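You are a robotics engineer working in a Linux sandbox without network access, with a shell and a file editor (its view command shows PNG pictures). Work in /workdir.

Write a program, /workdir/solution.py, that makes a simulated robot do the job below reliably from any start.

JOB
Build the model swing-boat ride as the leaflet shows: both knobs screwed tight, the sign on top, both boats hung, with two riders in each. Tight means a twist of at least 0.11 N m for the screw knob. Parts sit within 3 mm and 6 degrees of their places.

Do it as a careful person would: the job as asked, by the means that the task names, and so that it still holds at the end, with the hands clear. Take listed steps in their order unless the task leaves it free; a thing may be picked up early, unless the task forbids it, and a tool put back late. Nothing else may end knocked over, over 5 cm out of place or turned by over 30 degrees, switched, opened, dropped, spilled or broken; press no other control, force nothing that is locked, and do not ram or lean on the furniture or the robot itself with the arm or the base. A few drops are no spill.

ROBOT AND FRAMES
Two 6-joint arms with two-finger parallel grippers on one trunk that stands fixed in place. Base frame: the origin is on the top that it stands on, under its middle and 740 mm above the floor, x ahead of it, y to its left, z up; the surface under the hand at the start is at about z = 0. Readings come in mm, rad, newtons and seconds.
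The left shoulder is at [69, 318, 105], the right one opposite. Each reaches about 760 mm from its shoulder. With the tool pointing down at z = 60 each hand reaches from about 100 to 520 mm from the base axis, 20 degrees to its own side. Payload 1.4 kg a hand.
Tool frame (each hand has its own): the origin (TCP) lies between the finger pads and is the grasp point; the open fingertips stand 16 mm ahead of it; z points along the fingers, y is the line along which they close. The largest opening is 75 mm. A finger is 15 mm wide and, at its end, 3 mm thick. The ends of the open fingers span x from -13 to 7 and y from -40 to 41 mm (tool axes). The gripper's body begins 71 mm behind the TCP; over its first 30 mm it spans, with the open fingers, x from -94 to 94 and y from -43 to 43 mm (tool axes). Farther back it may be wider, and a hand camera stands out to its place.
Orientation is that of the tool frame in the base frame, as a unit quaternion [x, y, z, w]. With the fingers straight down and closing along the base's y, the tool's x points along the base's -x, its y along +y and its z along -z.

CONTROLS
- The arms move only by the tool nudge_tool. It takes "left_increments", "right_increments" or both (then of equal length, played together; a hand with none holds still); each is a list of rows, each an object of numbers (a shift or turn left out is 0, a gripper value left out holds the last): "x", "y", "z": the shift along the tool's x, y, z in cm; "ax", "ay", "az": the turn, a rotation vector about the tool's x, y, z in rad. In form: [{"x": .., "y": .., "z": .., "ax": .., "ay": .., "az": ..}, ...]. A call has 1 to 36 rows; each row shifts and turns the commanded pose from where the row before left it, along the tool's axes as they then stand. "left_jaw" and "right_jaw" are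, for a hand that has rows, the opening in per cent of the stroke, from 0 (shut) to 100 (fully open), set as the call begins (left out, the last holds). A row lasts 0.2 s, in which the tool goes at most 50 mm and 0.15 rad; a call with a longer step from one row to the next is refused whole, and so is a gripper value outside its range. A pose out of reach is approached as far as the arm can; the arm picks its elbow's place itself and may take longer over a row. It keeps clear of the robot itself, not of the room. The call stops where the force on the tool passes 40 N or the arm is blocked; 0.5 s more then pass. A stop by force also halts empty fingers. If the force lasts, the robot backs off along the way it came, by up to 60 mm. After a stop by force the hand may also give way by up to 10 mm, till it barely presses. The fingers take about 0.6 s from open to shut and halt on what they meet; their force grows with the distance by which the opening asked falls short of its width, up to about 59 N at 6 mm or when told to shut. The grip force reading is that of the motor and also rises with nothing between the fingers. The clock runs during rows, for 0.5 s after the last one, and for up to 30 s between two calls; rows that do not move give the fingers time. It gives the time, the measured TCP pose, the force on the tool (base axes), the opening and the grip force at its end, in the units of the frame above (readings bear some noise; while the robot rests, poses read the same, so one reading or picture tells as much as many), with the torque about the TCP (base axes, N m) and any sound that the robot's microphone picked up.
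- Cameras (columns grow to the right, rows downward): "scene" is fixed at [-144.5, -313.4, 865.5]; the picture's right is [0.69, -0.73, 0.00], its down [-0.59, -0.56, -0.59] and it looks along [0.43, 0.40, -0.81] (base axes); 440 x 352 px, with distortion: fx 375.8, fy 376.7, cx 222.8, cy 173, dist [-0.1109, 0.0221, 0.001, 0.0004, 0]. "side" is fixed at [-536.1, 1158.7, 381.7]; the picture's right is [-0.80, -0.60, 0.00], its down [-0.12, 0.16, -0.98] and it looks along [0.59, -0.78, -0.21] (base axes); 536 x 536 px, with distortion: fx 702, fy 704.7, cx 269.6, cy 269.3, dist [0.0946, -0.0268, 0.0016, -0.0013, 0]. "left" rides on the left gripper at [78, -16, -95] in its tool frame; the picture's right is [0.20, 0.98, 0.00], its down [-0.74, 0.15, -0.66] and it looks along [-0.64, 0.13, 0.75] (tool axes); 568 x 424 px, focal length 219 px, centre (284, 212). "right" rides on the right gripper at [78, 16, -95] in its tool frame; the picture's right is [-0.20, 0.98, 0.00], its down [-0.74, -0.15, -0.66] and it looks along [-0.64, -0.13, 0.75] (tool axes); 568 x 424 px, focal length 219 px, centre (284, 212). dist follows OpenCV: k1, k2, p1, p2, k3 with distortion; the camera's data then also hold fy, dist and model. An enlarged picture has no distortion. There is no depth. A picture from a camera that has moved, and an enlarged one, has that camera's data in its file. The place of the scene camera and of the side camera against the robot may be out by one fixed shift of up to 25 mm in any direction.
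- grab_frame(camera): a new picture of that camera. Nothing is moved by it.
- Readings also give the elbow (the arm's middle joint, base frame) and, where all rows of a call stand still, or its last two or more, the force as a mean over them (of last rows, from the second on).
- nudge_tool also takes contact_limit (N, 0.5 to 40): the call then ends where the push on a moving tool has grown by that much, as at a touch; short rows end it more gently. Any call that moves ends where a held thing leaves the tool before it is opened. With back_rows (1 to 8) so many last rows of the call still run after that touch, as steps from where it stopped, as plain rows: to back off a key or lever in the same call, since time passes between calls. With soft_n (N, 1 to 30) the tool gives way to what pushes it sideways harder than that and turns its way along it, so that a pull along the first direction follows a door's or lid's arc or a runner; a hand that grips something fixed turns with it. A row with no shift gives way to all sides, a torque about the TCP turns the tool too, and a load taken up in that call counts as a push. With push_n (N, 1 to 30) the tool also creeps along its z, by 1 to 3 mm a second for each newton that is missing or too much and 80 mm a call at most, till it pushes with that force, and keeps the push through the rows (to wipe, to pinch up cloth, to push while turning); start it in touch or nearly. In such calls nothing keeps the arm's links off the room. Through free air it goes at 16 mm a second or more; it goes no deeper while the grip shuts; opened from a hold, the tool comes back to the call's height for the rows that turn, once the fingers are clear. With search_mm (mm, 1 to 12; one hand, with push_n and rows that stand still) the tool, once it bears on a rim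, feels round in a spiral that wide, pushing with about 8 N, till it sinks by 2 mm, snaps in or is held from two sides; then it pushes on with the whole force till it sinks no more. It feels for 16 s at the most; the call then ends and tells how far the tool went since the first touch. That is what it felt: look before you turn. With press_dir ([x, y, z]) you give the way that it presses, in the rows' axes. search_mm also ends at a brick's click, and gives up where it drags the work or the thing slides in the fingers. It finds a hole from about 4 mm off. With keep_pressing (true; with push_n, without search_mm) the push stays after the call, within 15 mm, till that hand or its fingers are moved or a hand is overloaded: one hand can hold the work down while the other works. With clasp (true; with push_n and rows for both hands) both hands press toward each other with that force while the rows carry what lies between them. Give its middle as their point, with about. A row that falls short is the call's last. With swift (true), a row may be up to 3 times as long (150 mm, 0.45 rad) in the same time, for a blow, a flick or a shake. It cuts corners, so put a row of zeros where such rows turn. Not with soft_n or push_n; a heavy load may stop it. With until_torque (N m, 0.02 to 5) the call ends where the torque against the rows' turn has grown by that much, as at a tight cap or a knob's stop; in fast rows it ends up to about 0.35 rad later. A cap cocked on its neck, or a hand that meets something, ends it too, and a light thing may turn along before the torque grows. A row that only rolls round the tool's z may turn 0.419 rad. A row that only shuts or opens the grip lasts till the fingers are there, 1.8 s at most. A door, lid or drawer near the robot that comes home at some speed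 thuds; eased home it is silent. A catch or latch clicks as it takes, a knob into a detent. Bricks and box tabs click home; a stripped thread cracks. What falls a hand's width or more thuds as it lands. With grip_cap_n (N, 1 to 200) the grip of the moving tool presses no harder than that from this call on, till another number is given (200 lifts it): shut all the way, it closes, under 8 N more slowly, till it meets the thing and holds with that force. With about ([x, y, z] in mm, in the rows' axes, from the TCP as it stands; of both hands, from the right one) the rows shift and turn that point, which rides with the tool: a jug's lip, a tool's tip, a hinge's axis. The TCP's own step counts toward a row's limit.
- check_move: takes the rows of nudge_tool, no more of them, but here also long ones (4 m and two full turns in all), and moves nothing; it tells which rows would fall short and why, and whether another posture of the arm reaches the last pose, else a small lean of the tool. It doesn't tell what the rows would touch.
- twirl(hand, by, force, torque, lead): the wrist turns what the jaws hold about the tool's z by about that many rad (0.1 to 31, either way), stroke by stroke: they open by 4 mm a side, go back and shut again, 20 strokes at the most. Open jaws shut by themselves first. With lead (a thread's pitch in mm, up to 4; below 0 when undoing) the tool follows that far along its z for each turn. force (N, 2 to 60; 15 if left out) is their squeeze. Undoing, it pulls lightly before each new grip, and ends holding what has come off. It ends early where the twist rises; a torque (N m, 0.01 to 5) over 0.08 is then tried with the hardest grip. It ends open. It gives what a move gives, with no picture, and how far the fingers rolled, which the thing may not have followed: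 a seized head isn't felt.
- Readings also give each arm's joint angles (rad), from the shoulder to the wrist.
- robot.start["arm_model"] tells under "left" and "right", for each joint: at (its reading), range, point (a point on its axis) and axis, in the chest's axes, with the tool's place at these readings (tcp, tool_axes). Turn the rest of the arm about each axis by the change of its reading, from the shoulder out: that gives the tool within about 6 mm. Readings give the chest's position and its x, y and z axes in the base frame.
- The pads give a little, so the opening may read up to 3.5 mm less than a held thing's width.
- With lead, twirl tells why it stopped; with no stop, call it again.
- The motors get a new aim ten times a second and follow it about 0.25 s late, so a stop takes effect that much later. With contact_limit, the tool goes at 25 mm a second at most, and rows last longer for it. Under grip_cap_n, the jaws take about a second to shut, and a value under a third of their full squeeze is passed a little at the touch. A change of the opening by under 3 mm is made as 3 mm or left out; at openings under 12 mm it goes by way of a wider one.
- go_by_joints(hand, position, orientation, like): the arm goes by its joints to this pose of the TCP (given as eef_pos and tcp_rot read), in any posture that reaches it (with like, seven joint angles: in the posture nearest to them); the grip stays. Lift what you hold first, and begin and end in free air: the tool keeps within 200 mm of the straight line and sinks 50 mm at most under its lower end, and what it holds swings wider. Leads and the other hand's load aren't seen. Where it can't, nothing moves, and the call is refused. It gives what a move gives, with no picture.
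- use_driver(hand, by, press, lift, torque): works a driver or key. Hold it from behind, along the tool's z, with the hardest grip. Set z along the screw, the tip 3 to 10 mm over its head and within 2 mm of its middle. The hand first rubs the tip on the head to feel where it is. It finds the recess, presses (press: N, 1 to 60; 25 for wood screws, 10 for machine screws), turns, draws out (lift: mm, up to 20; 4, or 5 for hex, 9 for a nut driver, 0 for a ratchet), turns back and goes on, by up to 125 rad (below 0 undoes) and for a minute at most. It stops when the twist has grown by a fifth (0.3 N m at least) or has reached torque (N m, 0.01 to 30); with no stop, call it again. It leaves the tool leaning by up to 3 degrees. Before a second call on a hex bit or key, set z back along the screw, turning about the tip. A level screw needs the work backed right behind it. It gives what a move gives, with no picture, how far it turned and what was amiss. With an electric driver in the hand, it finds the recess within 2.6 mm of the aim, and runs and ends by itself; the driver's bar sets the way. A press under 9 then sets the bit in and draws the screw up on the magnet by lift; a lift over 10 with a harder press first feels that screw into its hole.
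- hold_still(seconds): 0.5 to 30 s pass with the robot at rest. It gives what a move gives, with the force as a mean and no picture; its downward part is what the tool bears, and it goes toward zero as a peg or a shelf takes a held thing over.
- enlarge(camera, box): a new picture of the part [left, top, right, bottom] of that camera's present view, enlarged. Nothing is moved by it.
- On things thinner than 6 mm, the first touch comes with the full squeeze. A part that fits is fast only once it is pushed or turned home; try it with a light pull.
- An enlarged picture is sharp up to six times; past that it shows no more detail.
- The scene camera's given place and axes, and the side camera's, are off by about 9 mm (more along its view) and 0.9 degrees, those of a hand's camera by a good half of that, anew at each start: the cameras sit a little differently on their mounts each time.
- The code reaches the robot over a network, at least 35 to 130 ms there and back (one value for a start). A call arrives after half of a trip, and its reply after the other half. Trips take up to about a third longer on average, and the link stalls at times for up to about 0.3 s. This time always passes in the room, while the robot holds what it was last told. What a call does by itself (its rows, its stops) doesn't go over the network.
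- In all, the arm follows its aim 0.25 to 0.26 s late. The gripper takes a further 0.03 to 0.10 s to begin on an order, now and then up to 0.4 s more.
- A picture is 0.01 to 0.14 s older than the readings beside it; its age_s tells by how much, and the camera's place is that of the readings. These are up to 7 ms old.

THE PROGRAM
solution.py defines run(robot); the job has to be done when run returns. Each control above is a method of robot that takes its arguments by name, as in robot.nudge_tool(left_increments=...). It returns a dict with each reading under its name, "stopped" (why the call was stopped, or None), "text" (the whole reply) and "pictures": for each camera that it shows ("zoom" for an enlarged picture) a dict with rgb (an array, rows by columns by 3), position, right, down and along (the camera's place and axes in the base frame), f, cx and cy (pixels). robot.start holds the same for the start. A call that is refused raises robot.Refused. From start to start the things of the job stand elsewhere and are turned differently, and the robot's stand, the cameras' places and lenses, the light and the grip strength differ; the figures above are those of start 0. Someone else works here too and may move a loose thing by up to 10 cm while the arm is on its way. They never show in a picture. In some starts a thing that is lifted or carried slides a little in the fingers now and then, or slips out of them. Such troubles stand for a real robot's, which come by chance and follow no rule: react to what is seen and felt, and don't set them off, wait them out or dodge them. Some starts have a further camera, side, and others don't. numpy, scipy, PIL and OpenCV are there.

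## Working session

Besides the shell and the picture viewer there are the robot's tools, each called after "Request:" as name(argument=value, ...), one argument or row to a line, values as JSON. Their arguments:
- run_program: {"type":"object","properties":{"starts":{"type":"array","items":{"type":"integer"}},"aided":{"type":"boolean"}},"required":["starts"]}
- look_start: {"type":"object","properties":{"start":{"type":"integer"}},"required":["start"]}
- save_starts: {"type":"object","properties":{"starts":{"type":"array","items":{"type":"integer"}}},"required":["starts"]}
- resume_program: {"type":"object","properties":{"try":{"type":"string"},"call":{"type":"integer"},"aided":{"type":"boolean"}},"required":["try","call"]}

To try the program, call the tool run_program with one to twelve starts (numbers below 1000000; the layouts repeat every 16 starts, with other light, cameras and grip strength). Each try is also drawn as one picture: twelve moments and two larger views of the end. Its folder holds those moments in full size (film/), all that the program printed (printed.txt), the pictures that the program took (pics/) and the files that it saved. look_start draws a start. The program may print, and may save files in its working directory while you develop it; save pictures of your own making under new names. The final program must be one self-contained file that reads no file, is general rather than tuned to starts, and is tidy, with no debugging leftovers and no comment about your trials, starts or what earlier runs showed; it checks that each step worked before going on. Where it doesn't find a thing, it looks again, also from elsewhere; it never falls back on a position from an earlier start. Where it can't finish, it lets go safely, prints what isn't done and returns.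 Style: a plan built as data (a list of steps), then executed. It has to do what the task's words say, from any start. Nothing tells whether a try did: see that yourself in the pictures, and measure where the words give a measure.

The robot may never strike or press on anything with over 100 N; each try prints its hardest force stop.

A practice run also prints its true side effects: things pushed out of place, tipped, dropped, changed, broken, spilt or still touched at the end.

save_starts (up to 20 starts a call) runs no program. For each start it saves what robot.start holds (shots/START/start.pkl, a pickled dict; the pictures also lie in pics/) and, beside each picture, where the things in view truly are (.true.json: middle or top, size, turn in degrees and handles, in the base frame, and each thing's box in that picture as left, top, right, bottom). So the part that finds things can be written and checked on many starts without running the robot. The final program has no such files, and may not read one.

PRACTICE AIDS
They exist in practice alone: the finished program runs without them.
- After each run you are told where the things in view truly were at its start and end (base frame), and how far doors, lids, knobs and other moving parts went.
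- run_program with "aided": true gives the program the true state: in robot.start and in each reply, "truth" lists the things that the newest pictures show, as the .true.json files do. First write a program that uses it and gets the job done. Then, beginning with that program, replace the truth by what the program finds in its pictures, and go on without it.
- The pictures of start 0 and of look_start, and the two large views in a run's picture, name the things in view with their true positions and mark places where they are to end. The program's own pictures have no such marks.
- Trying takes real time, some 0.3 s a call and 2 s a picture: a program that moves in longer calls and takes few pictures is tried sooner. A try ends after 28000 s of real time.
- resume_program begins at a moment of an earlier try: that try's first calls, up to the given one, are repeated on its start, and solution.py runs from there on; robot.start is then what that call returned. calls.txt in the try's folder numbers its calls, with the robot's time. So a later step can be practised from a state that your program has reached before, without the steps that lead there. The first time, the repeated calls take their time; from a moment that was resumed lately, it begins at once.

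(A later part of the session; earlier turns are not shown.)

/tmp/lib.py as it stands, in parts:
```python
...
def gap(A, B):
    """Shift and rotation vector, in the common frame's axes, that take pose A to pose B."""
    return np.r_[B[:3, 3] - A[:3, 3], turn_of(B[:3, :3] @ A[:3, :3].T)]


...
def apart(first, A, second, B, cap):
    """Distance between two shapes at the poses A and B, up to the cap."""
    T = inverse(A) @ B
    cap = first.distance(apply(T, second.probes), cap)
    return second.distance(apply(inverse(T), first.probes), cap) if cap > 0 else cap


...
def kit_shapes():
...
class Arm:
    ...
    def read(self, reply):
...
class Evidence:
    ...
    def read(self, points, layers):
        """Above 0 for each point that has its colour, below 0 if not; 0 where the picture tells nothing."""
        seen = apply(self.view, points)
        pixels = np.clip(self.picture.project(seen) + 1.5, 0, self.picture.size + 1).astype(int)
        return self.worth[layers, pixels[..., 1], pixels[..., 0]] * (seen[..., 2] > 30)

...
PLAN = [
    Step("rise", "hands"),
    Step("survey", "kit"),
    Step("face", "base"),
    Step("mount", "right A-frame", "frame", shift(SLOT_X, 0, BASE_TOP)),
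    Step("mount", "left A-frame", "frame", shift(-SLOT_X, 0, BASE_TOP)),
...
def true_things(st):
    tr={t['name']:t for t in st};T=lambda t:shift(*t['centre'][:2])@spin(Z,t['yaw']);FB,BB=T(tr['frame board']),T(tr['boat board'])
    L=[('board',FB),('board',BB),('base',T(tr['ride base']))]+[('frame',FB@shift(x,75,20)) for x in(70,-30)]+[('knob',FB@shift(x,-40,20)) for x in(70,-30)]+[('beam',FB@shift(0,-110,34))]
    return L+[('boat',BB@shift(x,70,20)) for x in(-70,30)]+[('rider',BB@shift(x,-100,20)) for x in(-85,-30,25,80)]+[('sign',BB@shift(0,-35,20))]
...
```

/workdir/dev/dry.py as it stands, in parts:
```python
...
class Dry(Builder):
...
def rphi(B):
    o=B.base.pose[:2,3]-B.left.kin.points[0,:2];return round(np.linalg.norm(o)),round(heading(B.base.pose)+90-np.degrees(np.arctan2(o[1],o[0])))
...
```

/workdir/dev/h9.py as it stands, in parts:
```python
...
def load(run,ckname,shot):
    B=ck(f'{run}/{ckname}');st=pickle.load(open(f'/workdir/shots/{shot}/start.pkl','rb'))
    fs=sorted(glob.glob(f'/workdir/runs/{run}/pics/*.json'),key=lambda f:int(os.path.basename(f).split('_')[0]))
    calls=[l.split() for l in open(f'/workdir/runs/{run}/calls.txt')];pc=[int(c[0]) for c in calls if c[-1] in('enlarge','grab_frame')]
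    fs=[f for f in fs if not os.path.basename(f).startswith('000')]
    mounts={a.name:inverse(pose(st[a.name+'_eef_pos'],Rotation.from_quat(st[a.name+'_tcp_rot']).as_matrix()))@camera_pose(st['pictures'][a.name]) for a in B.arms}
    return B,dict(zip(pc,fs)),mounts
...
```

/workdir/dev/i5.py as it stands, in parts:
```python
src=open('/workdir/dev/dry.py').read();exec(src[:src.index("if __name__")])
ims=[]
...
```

Request:
run_program(
  starts=[298,299,300,301,302,303,304,305,306,307,308,309],
  aided=true,
)

```text
start 298: the program ran to its end; ended at 1615 s after 936 calls; force stops 0; side effects: none; picture: runs/062_start298/film.png
truly, at the start (base frame, mm): ride base middle [325.0, 275.0, 11.0], turned -72.0 degrees; a-frame middle [383.0, 621.0, 91.0], turned -80.0 degrees; a-frame middle [400.0, 523.0, 91.0], turned -80.0 degrees; cross beam middle [206.0, 560.0, 34.0], turned -80.0 degrees; swing boat middle [400.0, 55.0, 88.0], turned -90.0 degrees; swing boat middle [400.0, -45.0, 88.0], turned -90.0 degrees; rider doll middle [230.0, 70.0, 39.0], turned -90.0 degrees; rider doll middle [230.0, 15.0, 39.0], turned -90.0 degrees; rider doll middle [230.0, -40.0, 39.0], turned -90.0 degrees; rider doll middle [230.0, -95.0, 39.0], turned -90.0 degrees; ride sign middle [295.0, -15.0, 33.0], turned -90.0 degrees; screw knob middle [270.0, 602.0, 34.0], turned -80.0 degrees; screw knob middle [287.0, 503.0, 34.0], turned -80.0 degrees; swing-boat ride leaflet middle [603.0, 264.0, 133.0], turned -89.0 degrees; boat board middle [330.0, -15.0, 10.0], turned -90.0 degrees; frame board middle [315.0, 579.0, 14.0], turned -80.0 degrees
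truly, at the end (base frame, mm): ride base middle [323.0, 272.0, 11.0], turned -52.0 degrees; a-frame middle [262.0, 351.0, 93.0], turned 128.0 degrees; a-frame middle [384.0, 193.0, 93.0], turned 128.0 degrees; cross beam middle [322.0, 272.0, 163.0], turned 128.0 degrees; swing boat middle [353.0, 232.0, 124.0], turned -52.0 degrees; swing boat middle [292.0, 310.0, 124.0], turned -52.0 degrees; rider doll middle [376.0, 250.0, 85.0], turned 114.0 degrees; rider doll middle [331.0, 214.0, 86.0], turned -56.0 degrees; rider doll middle [314.0, 327.0, 85.0], turned 114.0 degrees; rider doll middle [268.0, 292.0, 86.0], turned -40.0 degrees; ride sign middle [322.0, 273.0, 181.0], turned -52.0 degrees; screw knob middle [262.0, 350.0, 183.0], turned 135.0 degrees; screw knob middle [384.0, 193.0, 183.0], turned 62.0 degrees; frame board middle [315.0, 579.0, 14.0], turned -80.0 degrees
DONE [] 936 calls 1174 s

start 299: the program ran to its end; ended at 1672 s after 945 calls; force stops 0; side effects: none; picture: runs/062_start299/film.png
truly, at the start (base frame, mm): ride base middle [323.0, 261.0, 11.0], turned -91.0 degrees; a-frame middle [394.0, 582.0, 91.0], turned -92.0 degrees; a-frame middle [391.0, 482.0, 91.0], turned -92.0 degrees; cross beam middle [208.0, 558.0, 34.0], turned -92.0 degrees; swing boat middle [401.0, 67.0, 88.0], turned -88.0 degrees; swing boat middle [405.0, -33.0, 88.0], turned -88.0 degrees; rider doll middle [231.0, 76.0, 39.0], turned -88.0 degrees; rider doll middle [233.0, 21.0, 39.0], turned -88.0 degrees; rider doll middle [235.0, -34.0, 39.0], turned -88.0 degrees; rider doll middle [236.0, -89.0, 39.0], turned -88.0 degrees; ride sign middle [299.0, -7.0, 33.0], turned -88.0 degrees; screw knob middle [279.0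, 586.0, 34.0], turned -92.0 degrees; screw knob middle [276.0, 486.0, 34.0], turned -92.0 degrees; swing-boat ride leaflet middle [609.0, 265.0, 133.0], turned -92.0 degrees; frame board middle [318.0, 555.0, 14.0], turned -92.0 degrees; boat board middle [334.0, -5.0, 10.0], turned -88.0 degrees
truly, at the end (base frame, mm): ride base middle [317.0, 263.0, 11.0], turned -52.0 degrees; a-frame middle [255.0, 341.0, 93.0], turned 128.0 degrees; a-frame middle [379.0, 185.0, 93.0], turned 128.0 degrees; cross beam middle [317.0, 263.0, 163.0], turned 129.0 degrees; swing boat middle [349.0, 223.0, 124.0], turned -51.0 degrees; swing boat middle [286.0, 300.0, 124.0], turned -51.0 degrees; rider doll middle [371.0, 241.0, 85.0], turned 108.0 degrees; rider doll middle [325.0, 205.0, 85.0], turned -57.0 degrees; rider doll middle [307.0, 318.0, 85.0], turned 114.0 degrees; rider doll middle [263.0, 282.0, 86.0], turned -35.0 degrees; ride sign middle [318.0, 263.0, 181.0], turned -51.0 degrees; screw knob middle [255.0, 341.0, 183.0], turned 134.0 degrees; screw knob middle [379.0, 185.0, 183.0], turned 87.0 degrees; frame board middle [318.0, 555.0, 14.0], turned -92.0 degrees
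truly, parts that move: brown carton front bottom flap turns from 90 (shut) to 0 (open) degrees: 0 at the start, 0 to 0 on the way, 0 at the end
DONE [] 945 calls 1168 s

start 300: the program ran to its end; ended at 1753 s after 992 calls; force stops 0; side effects: none; picture: runs/062_start300/film.png
truly, at the start (base frame, mm): ride base middle [329.0, 139.0, 11.0], turned -96.0 degrees; a-frame middle [392.0, 474.0, 91.0], turned -81.0 degrees; a-frame middle [406.0, 376.0, 91.0], turned -81.0 degrees; cross beam middle [213.0, 417.0, 34.0], turned -81.0 degrees; swing boat middle [397.0, -86.0, 88.0], turned -89.0 degrees; swing boat middle [399.0, -186.0, 88.0], turned -89.0 degrees; rider doll middle [227.0, -75.0, 39.0], turned -89.0 degrees; rider doll middle [228.0, -130.0, 39.0], turned -89.0 degrees; rider doll middle [229.0, -185.0, 39.0], turned -89.0 degrees; rider doll middle [231.0, -240.0, 39.0], turned -89.0 degrees; ride sign middle [294.0, -158.0, 33.0], turned -89.0 degrees; screw knob middle [278.0, 457.0, 34.0], turned -81.0 degrees; screw knob middle [293.0, 359.0, 34.0], turned -81.0 degrees; boat board middle [329.0, -158.0, 10.0], turned -89.0 degrees; frame board middle [322.0, 434.0, 14.0], turned -81.0 degrees; swing-boat ride leaflet middle [598.0, 91.0, 133.0], turned -92.0 degrees
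truly, at the end (base frame, mm): ride base middle [293.0, 154.0, 11.0], turned -76.0 degrees; a-frame middle [269.0, 250.0, 93.0], turned 104.0 degrees; a-frame middle [316.0, 57.0, 93.0], turned -76.0 degrees; cross beam middle [292.0, 154.0, 163.0], turned 104.0 degrees; swing boat middle [304.0, 104.0, 124.0], turned -76.0 degrees; swing boat middle [279.0, 201.0, 124.0], turned -76.0 degrees; rider doll middle [332.0, 112.0, 85.0], turned 95.0 degrees; rider doll middle [276.0, 97.0, 85.0], turned 72.0 degrees; rider doll middle [307.0, 208.0, 84.0], turned -110.0 degrees; rider doll middle [251.0, 193.0, 86.0], turned 84.0 degrees; ride sign middle [293.0, 154.0, 181.0], turned -76.0 degrees; screw knob middle [269.0, 250.0, 183.0], turned 92.0 degrees; screw knob middle [316.0, 57.0, 183.0], turned 75.0 degrees; frame board middle [322.0, 434.0, 14.0], turned -81.0 degrees
DONE [] 992 calls 1216 s

start 301: the program ran to its end; ended at 1687 s after 980 calls; force stops 0; side effects: none; picture: runs/062_start301/film.png
truly, at the start (base frame, mm): ride base middle [272.0, 217.0, 11.0], turned -113.0 degrees; a-frame middle [355.0, 548.0, 91.0], turned -95.0 degrees; a-frame middle [346.0, 448.0, 91.0], turned -95.0 degrees; cross beam middle [168.0, 534.0, 34.0], turned -95.0 degrees; swing boat middle [350.0, 5.0, 88.0], turned -90.0 degrees; swing boat middle [350.0, -95.0, 88.0], turned -90.0 degrees; rider doll middle [180.0, 20.0, 39.0], turned -90.0 degrees; rider doll middle [180.0, -35.0, 39.0], turned -90.0 degrees; rider doll middle [180.0, -90.0, 39.0], turned -90.0 degrees; rider doll middle [180.0, -145.0, 39.0], turned -90.0 degrees; ride sign middle [245.0, -65.0, 33.0], turned -90.0 degrees; screw knob middle [240.0,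 558.0, 34.0], turned -95.0 degrees; screw knob middle [232.0, 458.0, 34.0], turned -95.0 degrees; swing-boat ride leaflet middle [554.0, 228.0, 133.0], turned -87.0 degrees; frame board middle [277.0, 524.0, 14.0], turned -95.0 degrees; boat board middle [280.0, -65.0, 10.0], turned -90.0 degrees
truly, at the end (base frame, mm): ride base middle [279.0, 214.0, 11.0], turned -64.0 degrees; a-frame middle [234.0, 304.0, 93.0], turned 116.0 degrees; a-frame middle [323.0, 125.0, 93.0], turned 116.0 degrees; cross beam middle [278.0, 215.0, 163.0], turned 116.0 degrees; swing boat middle [300.0, 170.0, 124.0], turned -64.0 degrees; swing boat middle [256.0, 259.0, 124.0], turned -64.0 degrees; rider doll middle [326.0, 182.0, 85.0], turned 104.0 degrees; rider doll middle [274.0, 157.0, 85.0], turned -58.0 degrees; rider doll middle [282.0, 272.0, 85.0], turned -98.0 degrees; rider doll middle [230.0, 247.0, 85.0], turned 86.0 degrees; ride sign middle [278.0, 214.0, 181.0], turned -63.0 degrees; screw knob middle [234.0, 304.0, 183.0], turned 156.0 degrees; screw knob middle [323.0, 125.0, 183.0], turned 69.0 degrees; frame board middle [277.0, 524.0, 14.0], turned -95.0 degrees
DONE [] 980 calls 1222 s

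start 302: the program ran to its end; ended at 1683 s after 932 calls; force stops 0; side effects: none; picture: runs/062_start302/film.png
truly, at the start (base frame, mm): ride base middle [327.0, 184.0, 11.0], turned -84.0 degrees; a-frame middle [387.0, 491.0, 91.0], turned -94.0 degrees; a-frame middle [380.0, 391.0, 91.0], turned -94.0 degrees; cross beam middle [201.0, 474.0, 34.0], turned -94.0 degrees; swing boat middle [403.0, -30.0, 88.0], turned -92.0 degrees; swing boat middle [398.0, -130.0, 88.0], turned -92.0 degrees; rider doll middle [233.0, -8.0, 39.0], turned -92.0 degrees; rider doll middle [231.0, -63.0, 39.0], turned -92.0 degrees; rider doll middle [229.0, -118.0, 39.0], turned -92.0 degrees; rider doll middle [226.0, -173.0, 39.0], turned -92.0 degrees; ride sign middle [295.0, -96.0, 33.0], turned -92.0 degrees; screw knob middle [273.0, 499.0, 34.0], turned -94.0 degrees; screw knob middle [265.0, 399.0, 34.0], turned -94.0 degrees; frame board middle [310.0, 466.0, 14.0], turned -94.0 degrees; boat board middle [330.0, -97.0, 10.0], turned -92.0 degrees
truly, at the end (base frame, mm): ride base middle [313.0, 192.0, 11.0], turned -69.0 degrees; a-frame middle [277.0, 286.0, 93.0], turned 110.0 degrees; a-frame middle [349.0, 99.0, 93.0], turned 111.0 degrees; cross beam middle [313.0, 193.0, 163.0], turned 111.0 degrees; swing boat middle [331.0, 146.0, 124.0], turned -69.0 degrees; swing boat middle [294.0, 240.0, 124.0], turned -69.0 degrees; rider doll middle [357.0, 157.0, 85.0], turned 96.0 degrees; rider doll middle [304.0, 136.0, 85.0], turned -71.0 degrees; rider doll middle [320.0, 250.0, 85.0], turned 114.0 degrees; rider doll middle [266.0, 229.0, 86.0], turned -54.0 degrees; ride sign middle [313.0, 194.0, 181.0], turned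 -68.0 degrees; screw knob middle [277.0, 286.0, 183.0], turned -129.0 degrees; screw knob middle [349.0, 99.0, 183.0], turned -132.0 degrees; frame board middle [310.0, 466.0, 14.0], turned -94.0 degrees
mount near rider of the left boat: the rider can't be brought to its place as it is held
   recover at 858
DONE [] 932 calls 1173 s

start 303: the program ran to its end; ended at 1791 s after 1030 calls; force stops 0; side effects: none; picture: runs/062_start303/film.png
truly, at the start (base frame, mm): ride base middle [270.0, 80.0, 11.0], turned -63.0 degrees; a-frame middle [376.0, 423.0, 91.0], turned -88.0 degrees; a-frame middle [379.0, 323.0, 91.0], turned -88.0 degrees; cross beam middle [192.0, 386.0, 34.0], turned -88.0 degrees; swing boat middle [394.0, -163.0, 88.0], turned -88.0 degrees; swing boat middle [397.0, -262.0, 88.0], turned -88.0 degrees; rider doll middle [223.0, -153.0, 39.0], turned -88.0 degrees; rider doll middle [225.0, -208.0, 39.0], turned -88.0 degrees; rider doll middle [227.0, -263.0, 39.0], turned -88.0 degrees; rider doll middle [229.0, -318.0, 39.0], turned -88.0 degrees; ride sign middle [291.0, -236.0, 33.0], turned -88.0 degrees; screw knob middle [261.0, 419.0, 34.0], turned -88.0 degrees; screw knob middle [265.0, 319.0, 34.0], turned -88.0 degrees; boat board middle [326.0, -235.0, 10.0], turned -88.0 degrees; frame board middle [302.0, 390.0, 14.0], turned -88.0 degrees
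truly, at the end (base frame, mm): ride base middle [265.0, 102.0, 11.0], turned -85.0 degrees; a-frame middle [255.0, 201.0, 93.0], turned 95.0 degrees; a-frame middle [274.0, 3.0, 93.0], turned -85.0 degrees; cross beam middle [265.0, 102.0, 163.0], turned 96.0 degrees; swing boat middle [270.0, 51.0, 124.0], turned -84.0 degrees; swing boat middle [259.0, 152.0, 124.0], turned -84.0 degrees; rider doll middle [299.0, 54.0, 85.0], turned 128.0 degrees; rider doll middle [241.0, 48.0, 86.0], turned 63.0 degrees; rider doll middle [286.0, 155.0, 85.0], turned -123.0 degrees; rider doll middle [229.0, 149.0, 86.0], turned 101.0 degrees; ride sign middle [265.0, 101.0, 181.0], turned -85.0 degrees; screw knob middle [256.0, 201.0, 183.0], turned 79.0 degrees; screw knob middle [274.0, 3.0, 183.0], turned -124.0 degrees; frame board middle [302.0, 390.0, 14.0], turned -88.0 degrees; boat board middle [326.0, -235.0, 10.0], turned -88.0 degrees
DONE [] 1030 calls 1291 s

start 304: the program ran to its end; ended at 1778 s after 1026 calls; force stops 0; side effects: none; picture: runs/062_start304/film.png
truly, at the start (base frame, mm): ride base middle [338.0, 174.0, 11.0], turned -79.0 degrees; a-frame middle [374.0, 496.0, 91.0], turned -100.0 degrees; a-frame middle [357.0, 398.0, 91.0], turned -100.0 degrees; cross beam middle [187.0, 499.0, 34.0], turned -100.0 degrees; swing boat middle [389.0, -34.0, 88.0], turned -85.0 degrees; swing boat middle [398.0, -134.0, 88.0], turned -85.0 degrees; rider doll middle [218.0, -35.0, 39.0], turned -85.0 degrees; rider doll middle [223.0, -90.0, 39.0], turned -85.0 degrees; rider doll middle [228.0, -145.0, 39.0], turned -85.0 degrees; rider doll middle [234.0, -199.0, 39.0], turned -85.0 degrees; ride sign middle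 [291.0, -114.0, 33.0], turned -85.0 degrees; screw knob middle [261.0, 516.0, 34.0], turned -100.0 degrees; screw knob middle [244.0, 418.0, 34.0], turned -100.0 degrees; frame board middle [295.0, 480.0, 14.0], turned -100.0 degrees; boat board middle [326.0, -111.0, 10.0], turned -85.0 degrees
truly, at the end (base frame, mm): ride base middle [305.0, 183.0, 11.0], turned -67.0 degrees; a-frame middle [266.0, 275.0, 93.0], turned 112.0 degrees; a-frame middle [344.0, 91.0, 93.0], turned 113.0 degrees; cross beam middle [305.0, 184.0, 163.0], turned 113.0 degrees; swing boat middle [324.0, 138.0, 124.0], turned -67.0 degrees; swing boat middle [286.0, 230.0, 124.0], turned -67.0 degrees; rider doll middle [350.0, 149.0, 85.0], turned 117.0 degrees; rider doll middle [298.0, 127.0, 85.0], turned -52.0 degrees; rider doll middle [313.0, 242.0, 85.0], turned -99.0 degrees; rider doll middle [259.0, 219.0, 85.0], turned 163.0 degrees; ride sign middle [305.0, 184.0, 181.0], turned -67.0 degrees; screw knob middle [266.0, 275.0, 183.0], turned -71.0 degrees; screw knob middle [344.0, 91.0, 183.0], turned -139.0 degrees; frame board middle [295.0, 480.0, 14.0], turned -100.0 degrees
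   regain at 757 true-est [-0.7  0.1 -0.8] tilt 1
DONE [] 1026 calls 1236 s

start 305: the program ran to its end; ended at 1752 s after 969 calls; force stops 0; side effects: none; picture: runs/062_start305/film.png
truly, at the start (base frame, mm): ride base middle [274.0, 270.0, 11.0], turned -81.0 degrees; a-frame middle [329.0, 589.0, 91.0], turned -87.0 degrees; a-frame middle [334.0, 490.0, 91.0], turned -87.0 degrees; cross beam middle [146.0, 550.0, 34.0], turned -87.0 degrees; swing boat middle [350.0, 55.0, 88.0], turned -90.0 degrees; swing boat middle [350.0, -45.0, 88.0], turned -90.0 degrees; rider doll middle [180.0, 70.0, 39.0], turned -90.0 degrees; rider doll middle [180.0, 15.0, 39.0], turned -90.0 degrees; rider doll middle [180.0, -40.0, 39.0], turned -90.0 degrees; rider doll middle [180.0, -95.0, 39.0], turned -90.0 degrees; ride sign middle [245.0, -15.0, 33.0], turned -90.0 degrees; screw knob middle [214.0, 584.0, 34.0], turned -87.0 degrees; screw knob middle [219.0, 484.0, 34.0], turned -87.0 degrees; swing-boat ride leaflet middle [545.0, 254.0, 133.0], turned -91.0 degrees; frame board middle [256.0, 556.0, 14.0], turned -87.0 degrees; boat board middle [280.0, -15.0, 10.0], turned -90.0 degrees
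truly, at the end (base frame, mm): ride base middle [274.0, 269.0, 11.0], turned -59.0 degrees; a-frame middle [222.0, 353.0, 93.0], turned -59.0 degrees; a-frame middle [325.0, 183.0, 93.0], turned 121.0 degrees; cross beam middle [274.0, 269.0, 163.0], turned 121.0 degrees; swing boat middle [299.0, 226.0, 124.0], turned -59.0 degrees; swing boat middle [248.0, 311.0, 124.0], turned -59.0 degrees; rider doll middle [324.0, 241.0, 85.0], turned 108.0 degrees; rider doll middle [275.0, 211.0, 86.0], turned -59.0 degrees; rider doll middle [273.0, 327.0, 85.0], turned 115.0 degrees; rider doll middle [223.0, 295.0, 85.0], turned -33.0 degrees; ride sign middle [274.0, 268.0, 181.0], turned -59.0 degrees; screw knob middle [222.0, 353.0, 183.0], turned 114.0 degrees; screw knob middle [325.0, 183.0, 183.0], turned 31.0 degrees; frame board middle [256.0, 556.0, 14.0], turned -87.0 degrees
DONE [] 969 calls 1221 s

start 306: the program ran to its end; ended at 1734 s after 1022 calls; force stops 0; side effects: none; picture: runs/062_start306/film.png
truly, at the start (base frame, mm): ride base middle [336.0, 77.0, 11.0], turned -89.0 degrees; a-frame middle [380.0, 386.0, 91.0], turned -93.0 degrees; a-frame middle [375.0, 286.0, 91.0], turned -93.0 degrees; cross beam middle [194.0, 365.0, 34.0], turned -93.0 degrees; swing boat middle [395.0, -138.0, 88.0], turned -87.0 degrees; swing boat middle [401.0, -238.0, 88.0], turned -87.0 degrees; rider doll middle [224.0, -133.0, 39.0], turned -87.0 degrees; rider doll middle [227.0, -188.0, 39.0], turned -87.0 degrees; rider doll middle [231.0, -243.0, 39.0], turned -87.0 degrees; rider doll middle [234.0, -298.0, 39.0], turned -87.0 degrees; ride sign middle [294.0, -214.0, 33.0], turned -87.0 degrees; screw knob middle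 [265.0, 392.0, 34.0], turned -93.0 degrees; screw knob middle [260.0, 292.0, 34.0], turned -93.0 degrees; boat board middle [329.0, -212.0, 10.0], turned -87.0 degrees; frame board middle [304.0, 360.0, 14.0], turned -93.0 degrees; swing-boat ride leaflet middle [612.0, 62.0, 133.0], turned -91.0 degrees
truly, at the end (base frame, mm): ride base middle [266.0, 101.0, 11.0], turned -87.0 degrees; a-frame middle [260.0, 201.0, 93.0], turned 92.0 degrees; a-frame middle [271.0, 1.0, 93.0], turned -87.0 degrees; cross beam middle [266.0, 102.0, 163.0], turned 93.0 degrees; swing boat middle [269.0, 50.0, 124.0], turned -87.0 degrees; swing boat middle [264.0, 152.0, 124.0], turned -87.0 degrees; rider doll middle [297.0, 52.0, 85.0], turned 101.0 degrees; rider doll middle [293.0, 154.0, 86.0], turned -103.0 degrees; rider doll middle [235.0, 151.0, 85.0], turned 98.0 degrees; ride sign middle [266.0, 102.0, 181.0], turned -87.0 degrees; screw knob middle [260.0, 201.0, 183.0], turned 54.0 degrees; screw knob middle [271.0, 1.0, 183.0], turned -119.0 degrees; frame board middle [304.0, 360.0, 14.0], turned -93.0 degrees; boat board middle [329.0, -212.0, 10.0], turned -87.0 degrees
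DONE [] 1022 calls 1238 s

start 307: the program ran to its end; ended at 1725 s after 1016 calls; force stops 0; side effects: none; picture: runs/062_start307/film.png
truly, at the start (base frame, mm): ride base middle [325.0, 174.0, 11.0], turned -90.0 degrees; a-frame middle [396.0, 476.0, 91.0], turned -95.0 degrees; a-frame middle [388.0, 376.0, 91.0], turned -95.0 degrees; cross beam middle [210.0, 461.0, 34.0], turned -95.0 degrees; swing boat middle [400.0, -45.0, 88.0], turned -90.0 degrees; swing boat middle [400.0, -145.0, 88.0], turned -90.0 degrees; rider doll middle [230.0, -30.0, 39.0], turned -90.0 degrees; rider doll middle [230.0, -85.0, 39.0], turned -90.0 degrees; rider doll middle [230.0, -140.0, 39.0], turned -90.0 degrees; rider doll middle [230.0, -195.0, 39.0], turned -90.0 degrees; ride sign middle [295.0, -115.0, 33.0], turned -90.0 degrees; screw knob middle [282.0, 485.0, 34.0], turned -95.0 degrees; screw knob middle [273.0, 386.0, 34.0], turned -95.0 degrees; boat board middle [330.0, -115.0, 10.0], turned -90.0 degrees; frame board middle [319.0, 452.0, 14.0], turned -95.0 degrees
truly, at the end (base frame, mm): ride base middle [281.0, 170.0, 11.0], turned -74.0 degrees; a-frame middle [254.0, 266.0, 93.0], turned 105.0 degrees; a-frame middle [309.0, 74.0, 93.0], turned -74.0 degrees; cross beam middle [281.0, 170.0, 163.0], turned 106.0 degrees; swing boat middle [295.0, 122.0, 124.0], turned -74.0 degrees; swing boat middle [267.0, 217.0, 124.0], turned -74.0 degrees; rider doll middle [322.0, 129.0, 85.0], turned 95.0 degrees; rider doll middle [267.0, 113.0, 85.0], turned -77.0 degrees; rider doll middle [293.0, 224.0, 85.0], turned -120.0 degrees; rider doll middle [238.0, 209.0, 86.0], turned 20.0 degrees; ride sign middle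 [281.0, 170.0, 181.0], turned -74.0 degrees; screw knob middle [254.0, 266.0, 183.0], turned -179.0 degrees; screw knob middle [309.0, 74.0, 183.0], turned -130.0 degrees; frame board middle [319.0, 452.0, 14.0], turned -95.0 degrees
face base: the base is not where it was
   recover at 28
DONE [] 1016 calls 1196 s

start 308: the program ran to its end; ended at 1848 s after 1128 calls; force stops 0; side effects: none; picture: runs/062_start308/film.png
truly, at the start (base frame, mm): ride base middle [285.0, 182.0, 11.0], turned -89.0 degrees; a-frame middle [368.0, 519.0, 91.0], turned -77.0 degrees; a-frame middle [390.0, 422.0, 91.0], turned -77.0 degrees; cross beam middle [194.0, 447.0, 34.0], turned -77.0 degrees; swing boat middle [399.0, -34.0, 88.0], turned -93.0 degrees; swing boat middle [394.0, -134.0, 88.0], turned -93.0 degrees; rider doll middle [230.0, -11.0, 39.0], turned -93.0 degrees; rider doll middle [227.0, -66.0, 39.0], turned -93.0 degrees; rider doll middle [225.0, -121.0, 39.0], turned -93.0 degrees; rider doll middle [222.0, -176.0, 39.0], turned -93.0 degrees; ride sign middle [291.0, -99.0, 33.0], turned -93.0 degrees; screw knob middle [256.0, 493.0, 34.0], turned -77.0 degrees; screw knob middle [279.0, 395.0, 34.0], turned -77.0 degrees; frame board middle [301.0, 473.0, 14.0], turned -77.0 degrees; boat board middle [326.0, -101.0, 10.0], turned -93.0 degrees
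truly, at the end (base frame, mm): ride base middle [290.0, 193.0, 11.0], turned -73.0 degrees; a-frame middle [260.0, 288.0, 93.0], turned 107.0 degrees; a-frame middle [319.0, 98.0, 93.0], turned -72.0 degrees; cross beam middle [290.0, 193.0, 163.0], turned 107.0 degrees; swing boat middle [305.0, 144.0, 124.0], turned -73.0 degrees; swing boat middle [275.0, 239.0, 124.0], turned -73.0 degrees; rider doll middle [332.0, 152.0, 85.0], turned 92.0 degrees; rider doll middle [278.0, 135.0, 85.0], turned -81.0 degrees; rider doll middle [303.0, 248.0, 85.0], turned 96.0 degrees; rider doll middle [247.0, 231.0, 85.0], turned -63.0 degrees; ride sign middle [290.0, 193.0, 181.0], turned -72.0 degrees; screw knob middle [260.0, 288.0, 183.0], turned 125.0 degrees; screw knob middle [319.0, 98.0, 183.0], turned -138.0 degrees; frame board middle [301.0, 472.0, 14.0], turned -77.0 degrees
mount far rider of the left boat: the rider can't be brought to its place as it is held
   recover at 954
mount near rider of the left boat: the rider can't be brought to its place as it is held
   recover at 1028
DONE [] 1128 calls 1348 s

start 309: the program ran to its end; ended at 1621 s after 933 calls; force stops 0; side effects: none; picture: runs/062_start309/film.png
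truly, at the start (base frame, mm): ride base middle [297.0, 271.0, 11.0], turned -97.0 degrees; a-frame middle [384.0, 596.0, 91.0], turned -82.0 degrees; a-frame middle [397.0, 497.0, 91.0], turned -82.0 degrees; cross beam middle [205.0, 542.0, 34.0], turned -82.0 degrees; swing boat middle [400.0, 57.0, 88.0], turned -88.0 degrees; swing boat middle [404.0, -43.0, 88.0], turned -88.0 degrees; rider doll middle [229.0, 65.0, 39.0], turned -88.0 degrees; rider doll middle [231.0, 10.0, 39.0], turned -88.0 degrees; rider doll middle [234.0, -45.0, 39.0], turned -88.0 degrees; rider doll middle [236.0, -100.0, 39.0], turned -88.0 degrees; ride sign middle [298.0, -18.0, 33.0], turned -88.0 degrees; screw knob middle [270.0, 581.0, 34.0], turned -82.0 degrees; screw knob middle [283.0, 482.0, 34.0], turned -82.0 degrees; swing-boat ride leaflet middle [598.0, 305.0, 133.0], turned -91.0 degrees; frame board middle [314.0, 557.0, 14.0], turned -82.0 degrees; boat board middle [333.0, -16.0, 10.0], turned -88.0 degrees
truly, at the end (base frame, mm): ride base middle [318.0, 262.0, 11.0], turned -59.0 degrees; a-frame middle [266.0, 347.0, 93.0], turned 121.0 degrees; a-frame middle [370.0, 177.0, 93.0], turned 121.0 degrees; cross beam middle [318.0, 263.0, 163.0], turned 121.0 degrees; swing boat middle [344.0, 220.0, 124.0], turned -59.0 degrees; swing boat middle [292.0, 304.0, 124.0], turned -59.0 degrees; rider doll middle [368.0, 235.0, 85.0], turned 108.0 degrees; rider doll middle [319.0, 204.0, 85.0], turned -56.0 degrees; rider doll middle [315.0, 319.0, 85.0], turned 105.0 degrees; rider doll middle [267.0, 288.0, 86.0], turned -38.0 degrees; ride sign middle [318.0, 263.0, 181.0], turned -58.0 degrees; screw knob middle [266.0, 347.0, 183.0], turned 128.0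 degrees; screw knob middle [370.0, 177.0, 183.0], turned 54.0 degrees; frame board middle [314.0, 557.0, 14.0], turned -82.0 degrees
DONE [] 933 calls 1136 s
```

```bash
cd /workdir/runs; grep -l "left the tool" */printed.txt */calls.txt 2>/dev/null | head -30; grep -h "left the tool" */printed.txt | cut -c1-160 | head -20; grep -c regain */printed.txt | grep -v ':0'; ls | wc -l; du -sh .; df -h /workdir | tail -1
```

```text
046_start12/printed.txt
051_start107/printed.txt
053_start220/printed.txt
055_start220/printed.txt
061_start220/printed.txt
   # 824 STOPPED stopped in row 6 (right hand): the held thing left the tool; the commanded pose is now the measured one
left boat: the right arm stopped: stopped in row 6 (right hand): the held thing left the tool; the commanded pose is now the measured one
   # 840 STOPPED stopped in row 9 (left hand): the held thing left the tool; the commanded pose is now the measured one
mount left boat: the left arm stopped: stopped in row 9 (left hand): the held thing left the tool; the commanded pose is now the measured one
   # 698 STOPPED stopped in row 5 (left hand): the held thing left the tool; the commanded pose is now the measured one
mount right boat: the left arm stopped: stopped in row 5 (left hand): the held thing left the tool; the commanded pose is now the measured one
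   # 699 STOPPED stopped in row 5 (left hand): the held thing left the tool; the commanded pose is now the measured one
mount right boat: the left arm stopped: stopped in row 5 (left hand): the held thing left the tool; the commanded pose is now the measured one
   # 862 STOPPED stopped in row 5 (right hand): the held thing left the tool; the commanded pose is now the measured one
mount left boat: the right arm stopped: stopped in row 5 (right hand): the held thing left the tool; the commanded pose is now the measured one
053_start210/printed.txt:2
062_start304/printed.txt:1
130
15G	.
/dev/vda        252G   17G   65G  21% /
```

View /workdir/runs/062_start306/film.png

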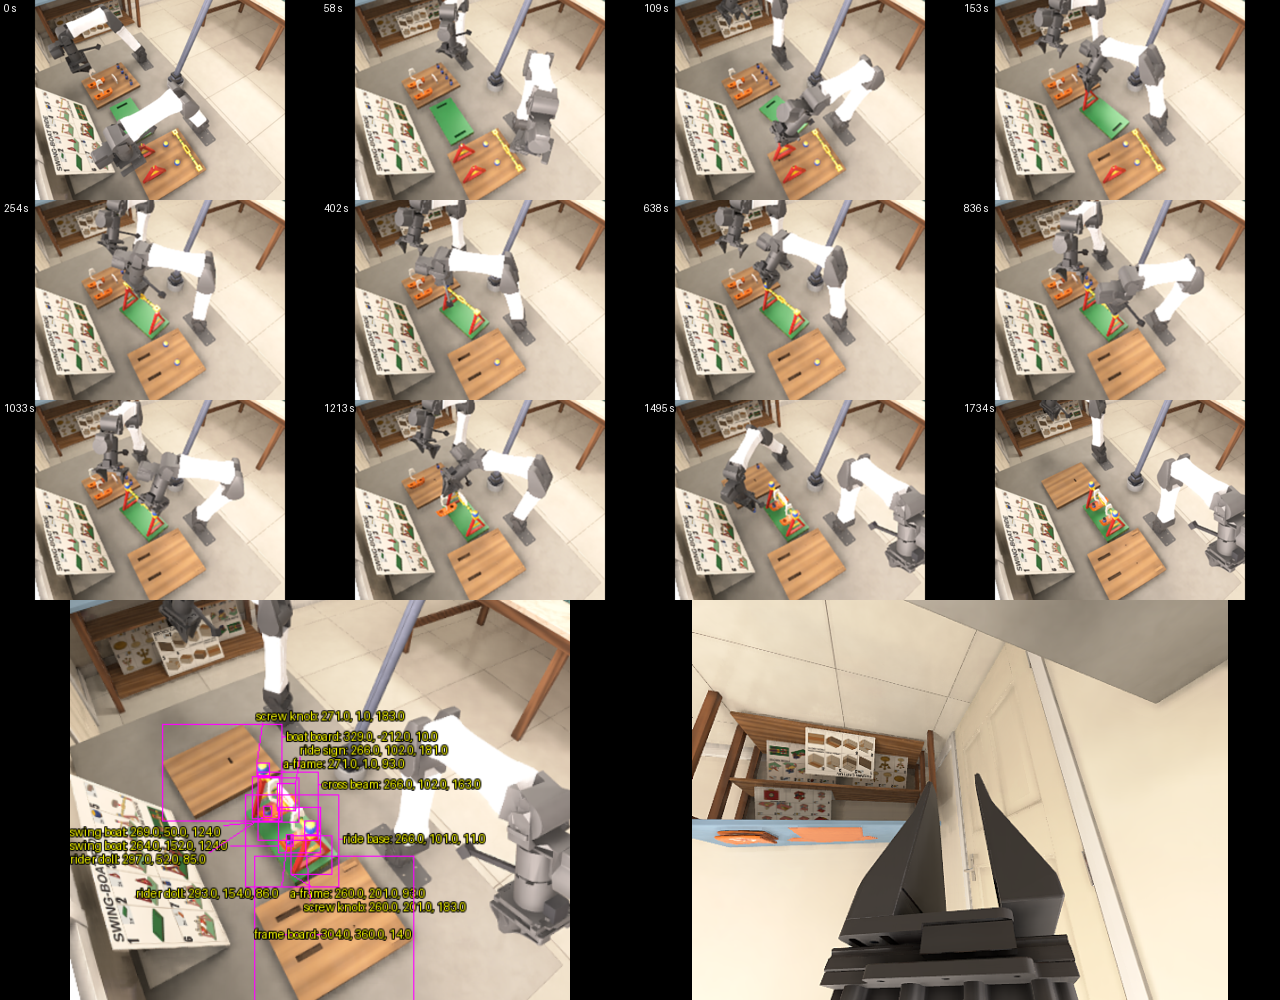

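```bash
cd /workdir/dev; cat dry.py; grep -h "accept\|centre" ../runs/062_start306/notes.txt | tail -8; python3 - <<'EOF'
import pickle,json,glob,numpy as np
for n in range(16):
    f=glob.glob(f'/workdir/shots/{n}/pics/*.true.json')+glob.glob(f'/workdir/shots/{n}/*.true.json')
    tr={}
    for x in f:
        d=json.load(open(x)); d=d if isinstance(d,list) else d.get('things',d)
        for t in d: tr[t['name']]=t
    st=pickle.load(open(f'/workdir/shots/{n}/start.pkl','rb'))
    print(n,*[(k[:5],np.round(tr[k]['centre'][:2]).astype(int).tolist(),round(tr[k]['yaw'])) for k in('ride base','frame board','boat board','swing-boat ride leaflet') if k in tr],np.round(st['left_eef_pos']).astype(int),np.round(st['right_eef_pos']).astype(int))
EOF
```

```text
# offline dry run: perfect perception, no physics
exec(open('/workdir/dev/ld.py').read())
import json,time
def layout(n):
    tr={}
    for f in glob.glob(f'/workdir/shots/{n}/pics/*.true.json'):
        for t in json.load(open(f))['things']: tr[t['name']]=t
    return true_things(list(tr.values()))
OFF=float(os.environ.get('OFF',0))
class R:
    def __init__(s,n): s.start=pickle.load(open(f'/workdir/shots/{n}/start.pkl','rb'))
class Dry(Builder):
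    def __init__(s,n,jit=None):
        super().__init__(R(n));s.log=[];s.calls=0
        L=layout(n)
        for k,T in L:
            b=next(b for b in s.missing() if b.kind==k);b.found=True;b.sightings=2;b.put(None,T,spread())
        for a in s.arms: a.q=a.command=a.aim=a.joints_for(a.posted(*PARKED[a.name]))
        far=max(apply(b.pose,b.shape.corners)[:,0].max() for b in s.things('board'))
        s.fixtures.append((Shape([box((0,100),(-180,600),(0,300),'')],spacing=100),shift(far+10)@spin(Y,25)))
    def follow(s,arm,postures,pace=30,free=True):
        s.calls+=1
        for q in postures:
            if arm.kin.room(q)<0.01: s.log.append(f'!limit{np.argmin(np.minimum(q-arm.kin.low,arm.kin.high-q))+1}')
        arm.q=arm.command=arm.aim=postures[-1]
    def send(s,*a,**k): s.calls+=1
    def jaw(s,arm,o,cap=0):
        s.calls+=1;arm.width=o if o else s.want
        for f,sd in zip(arm.fingers,SIDES): f.local=shift(y=sd*arm.width/2)
    def grasp(s,arm,thing,grip):
        s.want=grip.width-1;s.log.append(f'{arm.name[0].upper()}{thing.kind[:3]}/t{grip.tilt}'+('w' if grip.width==11.6 else '')+(str(thing.pose[:2,3].round()) if thing.kind in('boat',) else ''));super().grasp(arm,thing,grip)
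    def park(s,arm): s.log.append('park'+arm.name[0]);super().park(arm)
    def view(s,arm): s.calls+=1
    def scan(s,*a): return {}
    def look(s,*a,**k): s.calls+=2;return {b:1 for b in s.things()}
    def stir(s,*a): pass
    def centre(s,st):
        b=s.fitted[st.name];b.local=b.local@shift(OFF);super().centre(st)
    def trace(s,*a): pass
    def post(s,poses,point,r):
        q=s.right.q;super().post(poses,point,r)
        with s.left.supposing(s.left.joints_near(poses[0])):
            e=np.vstack([apply(b.pose,b.shape.points) for b in s.things()]);e=e[np.linalg.norm(e-point,axis=1)<r][::5]
            s.log.append(('*' if s.right.q is not q else '')+'o%.1f'%(s.sight(s.right,e).mean()))
    def screw_old(s,arm,place):
        hold=inverse(arm.held.local);sp=s.space(arm,[arm.held])
        free=lambda a:all(sp.merit([place()@shift(z=z)@spin(Z,a)@hold],[38],.8) is not None for z in(0,7))
        s.log.append('sw%d'%sum(5*len(list(itertools.takewhile(free,range(5*sd,130*sd,5*sd)))) for sd in(1,-1)))
        s.carry(arm,place());s.let_go(arm,s.base,place(),spread())
    def fit_knob(s,arm,place,b): s.carry(arm,place()@shift(z=6.5));s.let_go(arm,s.base,place()@shift(z=6.5),spread())
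    def tighten(s,st):
        k=s.fitted[st.name];w=Screwing(s,s.left,k,lambda:s.base.pose@st.place);s.log.append(f"sw{w.first-w.last}t{w.grip.tilt}")
        P=[w.at(a,u) for a in range(w.last,w.first+1,10) for u in(0,32)];s.make_way(s.left,P);s.travel(s.left,w.at(w.angle,32));s.post(P,w.place()[:3,3],60);s.glide(s.left,w.at(w.angle));w.sweep(w.last,True);k.put(s.base,w.place(),spread());s.glide(s.left,w.at(w.angle,32));K=pose(w.place()[:3,3]);s.base.put(None,K@spin(Z,-5.5)@inverse(K)@s.base.pose,spread())
def rphi(B):
    o=B.base.pose[:2,3]-B.left.kin.points[0,:2];return round(np.linalg.norm(o)),round(heading(B.base.pose)+90-np.degrees(np.arctan2(o[1],o[0])))
if __name__=='__main__':
  for n in map(int,sys.argv[1:]):
    t0=time.time();B=Dry(n);P=B.base.pose;a=rphi(B)
    for st in PLAN[2:]:
        try: getattr(B,st.action)(st)
        except Setback as e:
          if os.environ.get('TB'): import traceback;traceback.print_exc();print([a.q.round(2) for a in B.arms],B.left.pose[:3,3],between_balls(*B.left.balls(B.left.q),*B.right.balls(B.right.q)))
          B.log.append(f'FAIL {st.name}: {e}');break
        B.log.append('|')
    g=gap(P,B.base.pose);print(n,a,rphi(B),'moved',round(np.linalg.norm(g[:3])),round(np.degrees(g[5])),' '.join(B.log),B.calls,round(time.time()-t0),flush=True)
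  accept 684 0.66 true-est [-0.3 -0.6  0.4] tilt 1
  accept 763 0.7 true-est [-0.7 -0.1  0.1] tilt 1
  accept 810 0.75 true-est [-0.8 -0.5 -0.6] tilt 4
  accept 859 0.77 true-est [0.8 0.3 0.2] tilt 1
  accept 931 0.76 true-est [-0.2 -0.8 -0.2] tilt 4
  accept 1008 0.85 true-est [-0.5 -0.4 -0.1] tilt 1
  centre 1013 true-est [0.2 0.2 0.2] tilt 0
  centre 1015 true-est [-0.  -0.2  0.1] tilt 1
0 ('ride ', [338, 174], -79) ('frame', [295, 480], -100) ('boat ', [326, -111], -85) [192 628 112] [ 399 -294  121]
1 ('ride ', [274, 270], -81) ('frame', [256, 556], -87) ('boat ', [280, -15], -90) ('swing', [545, 254], -91) [398 295 114] [ 399 -294  121]
2 ('ride ', [336, 77], -89) ('frame', [304, 360], -93) ('boat ', [329, -212], -87) ('swing', [612, 62], -91) [399 295 123] [ 398 -293  128]
3 ('ride ', [325, 174], -90) ('frame', [319, 452], -95) ('boat ', [330, -115], -90) [189 623 121] [ 398 -294  121]
4 ('ride ', [285, 182], -89) ('frame', [301, 473], -77) ('boat ', [326, -101], -93) [188 628 117] [ 398 -295  120]
5 ('ride ', [297, 271], -97) ('frame', [314, 557], -82) ('boat ', [333, -16], -88) ('swing', [598, 305], -91) [399 295 113] [ 401 -295  119]
6 ('ride ', [263, 163], -107) ('frame', [323, 470], -84) ('boat ', [330, -152], -86) [187 628 119] [ 397 -294  121]
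7 ('ride ', [308, 291], -67) ('frame', [313, 579], -88) ('boat ', [326, -34], -92) ('swing', [602, 234], -90) [393 296 120] [ 398 -294  121]
8 ('ride ', [229, 178], -91) ('frame', [266, 479], -99) ('boat ', [277, -95], -88) ('swing', [556, 150], -92) [394 296 118] [ 400 -295  120]
9 ('ride ', [292, 173], -85) ('frame', [303, 445], -90) ('boat ', [334, -131], -91) [188 630 113] [ 399 -295  121]
10 ('ride ', [325, 275], -72) ('frame', [315, 579], -80) ('boat ', [330, -15], -90) ('swing', [603, 264], -89) [400 295 114] [ 398 -295  122]
11 ('ride ', [323, 261], -91) ('frame', [318, 555], -92) ('boat ', [334, -5], -88) ('swing', [609, 265], -92) [397 294 116] [ 399 -294  121]
12 ('ride ', [329, 139], -96) ('frame', [322, 434], -81) ('boat ', [329, -158], -89) ('swing', [598, 91], -92) [177 535 125] [ 398 -295  121]
13 ('ride ', [272, 217], -113) ('frame', [277, 524], -95) ('boat ', [280, -65], -90) ('swing', [554, 228], -87) [396 295 116] [ 399 -296  120]
14 ('ride ', [327, 184], -84) ('frame', [310, 466], -94) ('boat ', [330, -97], -92) [187 628 112] [ 395 -295  127]
15 ('ride ', [270, 80], -63) ('frame', [302, 390], -88) ('boat ', [326, -235], -88) ('swing', [605, 95], -94) [398 298 126] [ 307 -296  126]
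```

```bash
cd /workdir/dev; cat > j1.py <<'EOF'
# dry run on made-up layouts
src=open('/workdir/dev/dry.py').read();exec(src[:src.index("if __name__")])
def made(seed):
    rng=np.random.default_rng(seed);S=kit_shapes()
    x0=rng.choice([230,280,330,380],p=[.08,.3,.52,.1]) if seed>=1000 else rng.choice([280,330],p=[.35,.65])
    y0=rng.uniform(15,355) if seed>=1000 else rng.uniform(60,305)
    while 1:
        d=[('boat board',[x0+rng.uniform(-5,5),y0-300],-90+rng.uniform(-6,6)),('frame board',[x0+rng.uniform(-38,0),y0+rng.uniform(250,330)],-90+rng.uniform(-14,14)),('ride base',[x0+rng.uniform(-70,12),y0+rng.uniform(-35,28)],-90+rng.uniform(-30,30))]
        L=true_things([dict(name=n,centre=c,yaw=y) for n,c,y in d])
        if all(apart(S['base'],L[2][1],S['board'],T,20)>4 for _,T in L[:2]): return L,[(np.round(c).astype(int).tolist(),round(y)) for _,c,y in d]
if __name__=='__main__':
  for seed in map(int,sys.argv[1:]):
    L,d=made(seed);layout=lambda n:L
    t0=time.time();B=Dry(seed%16);P=B.base.pose;a=rphi(B);res='ok'
    for st in PLAN[2:]:
        try: getattr(B,st.action)(st)
        except Setback as e:
          if os.environ.get('TB'): import traceback;traceback.print_exc()
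          res=f'FAIL {st.name}: {e}';break
    g=gap(P,B.base.pose);print(seed,*[f'{c[0]},{c[1]},{y}' for c,y in d],a,rphi(B),res,'R%d'%sum(x[0]=='R' for x in B.log),*{x for x in B.log if '!' in x},round(time.time()-t0),' '.join(B.log) if os.environ.get('V') else '',flush=True)
EOF
(OMP_NUM_THREADS=1 python3 j1.py $(seq 100 129) > /tmp/j1a 2>&1 & OMP_NUM_THREADS=1 python3 j1.py $(seq 1000 1029) > /tmp/j1b 2>&1; wait); cat /tmp/j1a /tmp/j1b
```

```text
Still running in the background as job /tmp/bash_jobs.1000/1b2cf76802ba (pid 11323).
```

```bash
cat /tmp/j1a /tmp/j1b | tr -d '()' | sed 's/, /,/g'
```

```text
100 328,-94,-95 329,504,-82 335,215,-109 288,-1 279,48 ok R0 33 
101 333,-152,-89 303,472,-80 290,174,-107 262,12 276,47 ok R2 36 
102 276,-96,-92 272,497,-78 292,227,-110 243,-3 261,48 ok R0 31 
103 280,-185,-87 259,442,-95 219,96,-117 259,25 271,48 ok R2 35 
104 327,-70,-94 306,540,-83 294,235,-71 243,35 267,48 ok R0 35 
105 331,3,-87 300,574,-95 302,297,-90 242,0 266,47 ok R0 35 
106 326,-230,-90 329,331,-95 276,55,-117 326,22 294,48 ok R4 46 
107 330,-123,-87 311,433,-92 341,153,-71 317,47 282,47 ok R1 38 
108 326,-85,-92 301,471,-91 333,208,-83 289,26 279,47 ok R0 34 
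109 333,-34,-92 315,532,-100 301,265,-60 244,38 268,48 ok R0 33 
110 332,-114,-90 301,506,-102 318,157,-93 295,26 276,47 ok R0 30 
111 280,-199,-88 271,360,-82 289,82,-108 317,25 294,59 FAIL cross beam: no hand can take the beam R0 6 
112 283,-33,-96 245,557,-81 231,252,-77 178,29 243,50 ok R0 32 
113 276,-203,-89 259,427,-90 224,65,-77 287,68 279,48 ok R4 47 
114 329,-205,-88 315,396,-92 302,116,-113 304,14 278,47 ok R3 41 
115 330,-92,-86 292,467,-86 294,187,-94 260,22 273,49 ok R0 41 
116 285,-25,-85 261,573,-96 255,260,-90 199,12 239,49 ok R0 30 
117 331,-201,-92 312,373,-84 292,75,-87 323,48 288,48 ok R3 39 
118 326,-10,-86 318,574,-91 310,286,-84 250,9 266,48 ok R0 29 
119 326,-61,-85 300,543,-87 290,212,-109 246,2 273,47 ok R0 29 
120 328,-226,-88 314,369,-89 291,101,-81 305,50 286,48 ok R4 39 
121 333,-167,-89 315,446,-92 292,111,-118 299,11 281,49 ok R2 33 
122 325,-197,-88 316,364,-80 301,84,-85 324,47 295,46 ok R3 41 
123 327,-227,-94 299,388,-78 283,90,-67 306,67 283,47 ok R3 35 
124 335,-47,-87 317,578,-99 308,245,-99 254,3 269,47 ok R0 28 
125 329,-119,-94 296,493,-82 331,166,-113 303,3 284,48 ok R0 29 
126 283,-9,-95 246,579,-99 234,263,-77 178,26 232,48 ok R0 30 
127 278,-189,-85 254,408,-77 277,93,-117 300,17 283,59 FAIL cross beam: no hand can take the beam R0 9 
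128 329,-124,-91 295,473,-78 329,173,-95 298,20 286,48 ok R0 38 
129 334,-183,-85 321,431,-79 289,140,-103 279,22 279,47 ok R3 36 
1000 333,-80,-93 299,549,-85 283,198,-82 245,32 266,47 ok R0 32 
1001 327,-280,-86 295,286,-86 268,-5,-109 369,37 309,46 ok R6 44 
1002 332,-164,-91 305,431,-99 270,154,-96 255,29 270,48 ok R2 33 
1003 280,-198,-88 271,410,-94 259,128,-78 263,53 267,47 ok R3 39 
1004 226,-241,-91 216,376,-100 206,42,-71 297,80 283,58 FAIL cross beam: no hand can take the beam R0 8 
1005 278,31,-88 274,660,-99 251,342,-100 195,-22 267,48 ok R0 35 
1006 278,-81,-93 272,496,-93 239,227,-91 194,22 257,48 ok R0 36 
1007 231,-8,-94 214,614,-91 176,280,-117 118,-18 183,45 ok R0 35 
1008 277,-9,-84 279,609,-93 212,273,-98 154,2 226,46 ok R0 35 
1009 225,-174,-93 223,425,-88 201,93,-111 250,35 269,59 FAIL cross beam: no hand can take the beam R0 10 
1010 284,-103,-84 274,507,-93 256,167,-81 237,43 270,47 ok R0 33 
1011 277,-93,-95 246,488,-92 291,234,-89 240,17 264,48 ok R0 32 
1012 277,-20,-86 261,584,-88 221,308,-78 161,9 228,47 ok R0 31 
1013 332,-258,-91 319,311,-89 307,55,-87 348,48 294,47 ok R5 39 
1014 334,-86,-84 311,483,-80 313,216,-86 267,22 274,48 ok R0 44 
1015 281,-79,-95 243,483,-94 267,206,-101 227,14 259,49 ok R0 32 
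1016 279,-134,-89 258,454,-78 257,175,-76 234,46 273,48 ok R1 33 
1017 385,-6,-89 345,578,-87 349,279,-111 290,-17 281,48 ok R0 30 
1018 334,-130,-86 312,474,-96 309,165,-81 283,37 275,47 ok R1 33 
1019 280,-150,-86 250,456,-96 218,147,-89 220,45 266,58 FAIL cross beam: no hand can take the beam R0 8 
1020 326,-189,-88 295,396,-90 305,121,-96 303,30 277,47 ok R3 38 
1021 285,-258,-95 249,369,-84 257,35,-76 331,68 284,59 FAIL cross beam: no hand can take the beam R0 6 
1022 231,27,-88 212,637,-82 191,301,-75 131,15 220,48 ok R0 36 
1023 279,23,-94 254,597,-83 274,314,-103 214,-17 223,48 ok R0 32 
1024 283,-197,-91 279,389,-89 246,105,-76 270,60 269,49 ok R3 35 
1025 327,-71,-93 302,530,-86 260,232,-67 211,41 267,48 ok R0 32 
1026 277,-83,-96 264,507,-92 224,226,-95 180,19 258,48 ok R0 31 
1027 230,-94,-88 212,527,-97 205,222,-76 164,42 221,45 ok R0 30 
1028 332,-154,-94 324,434,-76 296,153,-105 279,17 276,48 ok R1 33 
1029 325,-5,-94 306,584,-89 279,312,-112 220,-25 267,48 ok R0 29 
```

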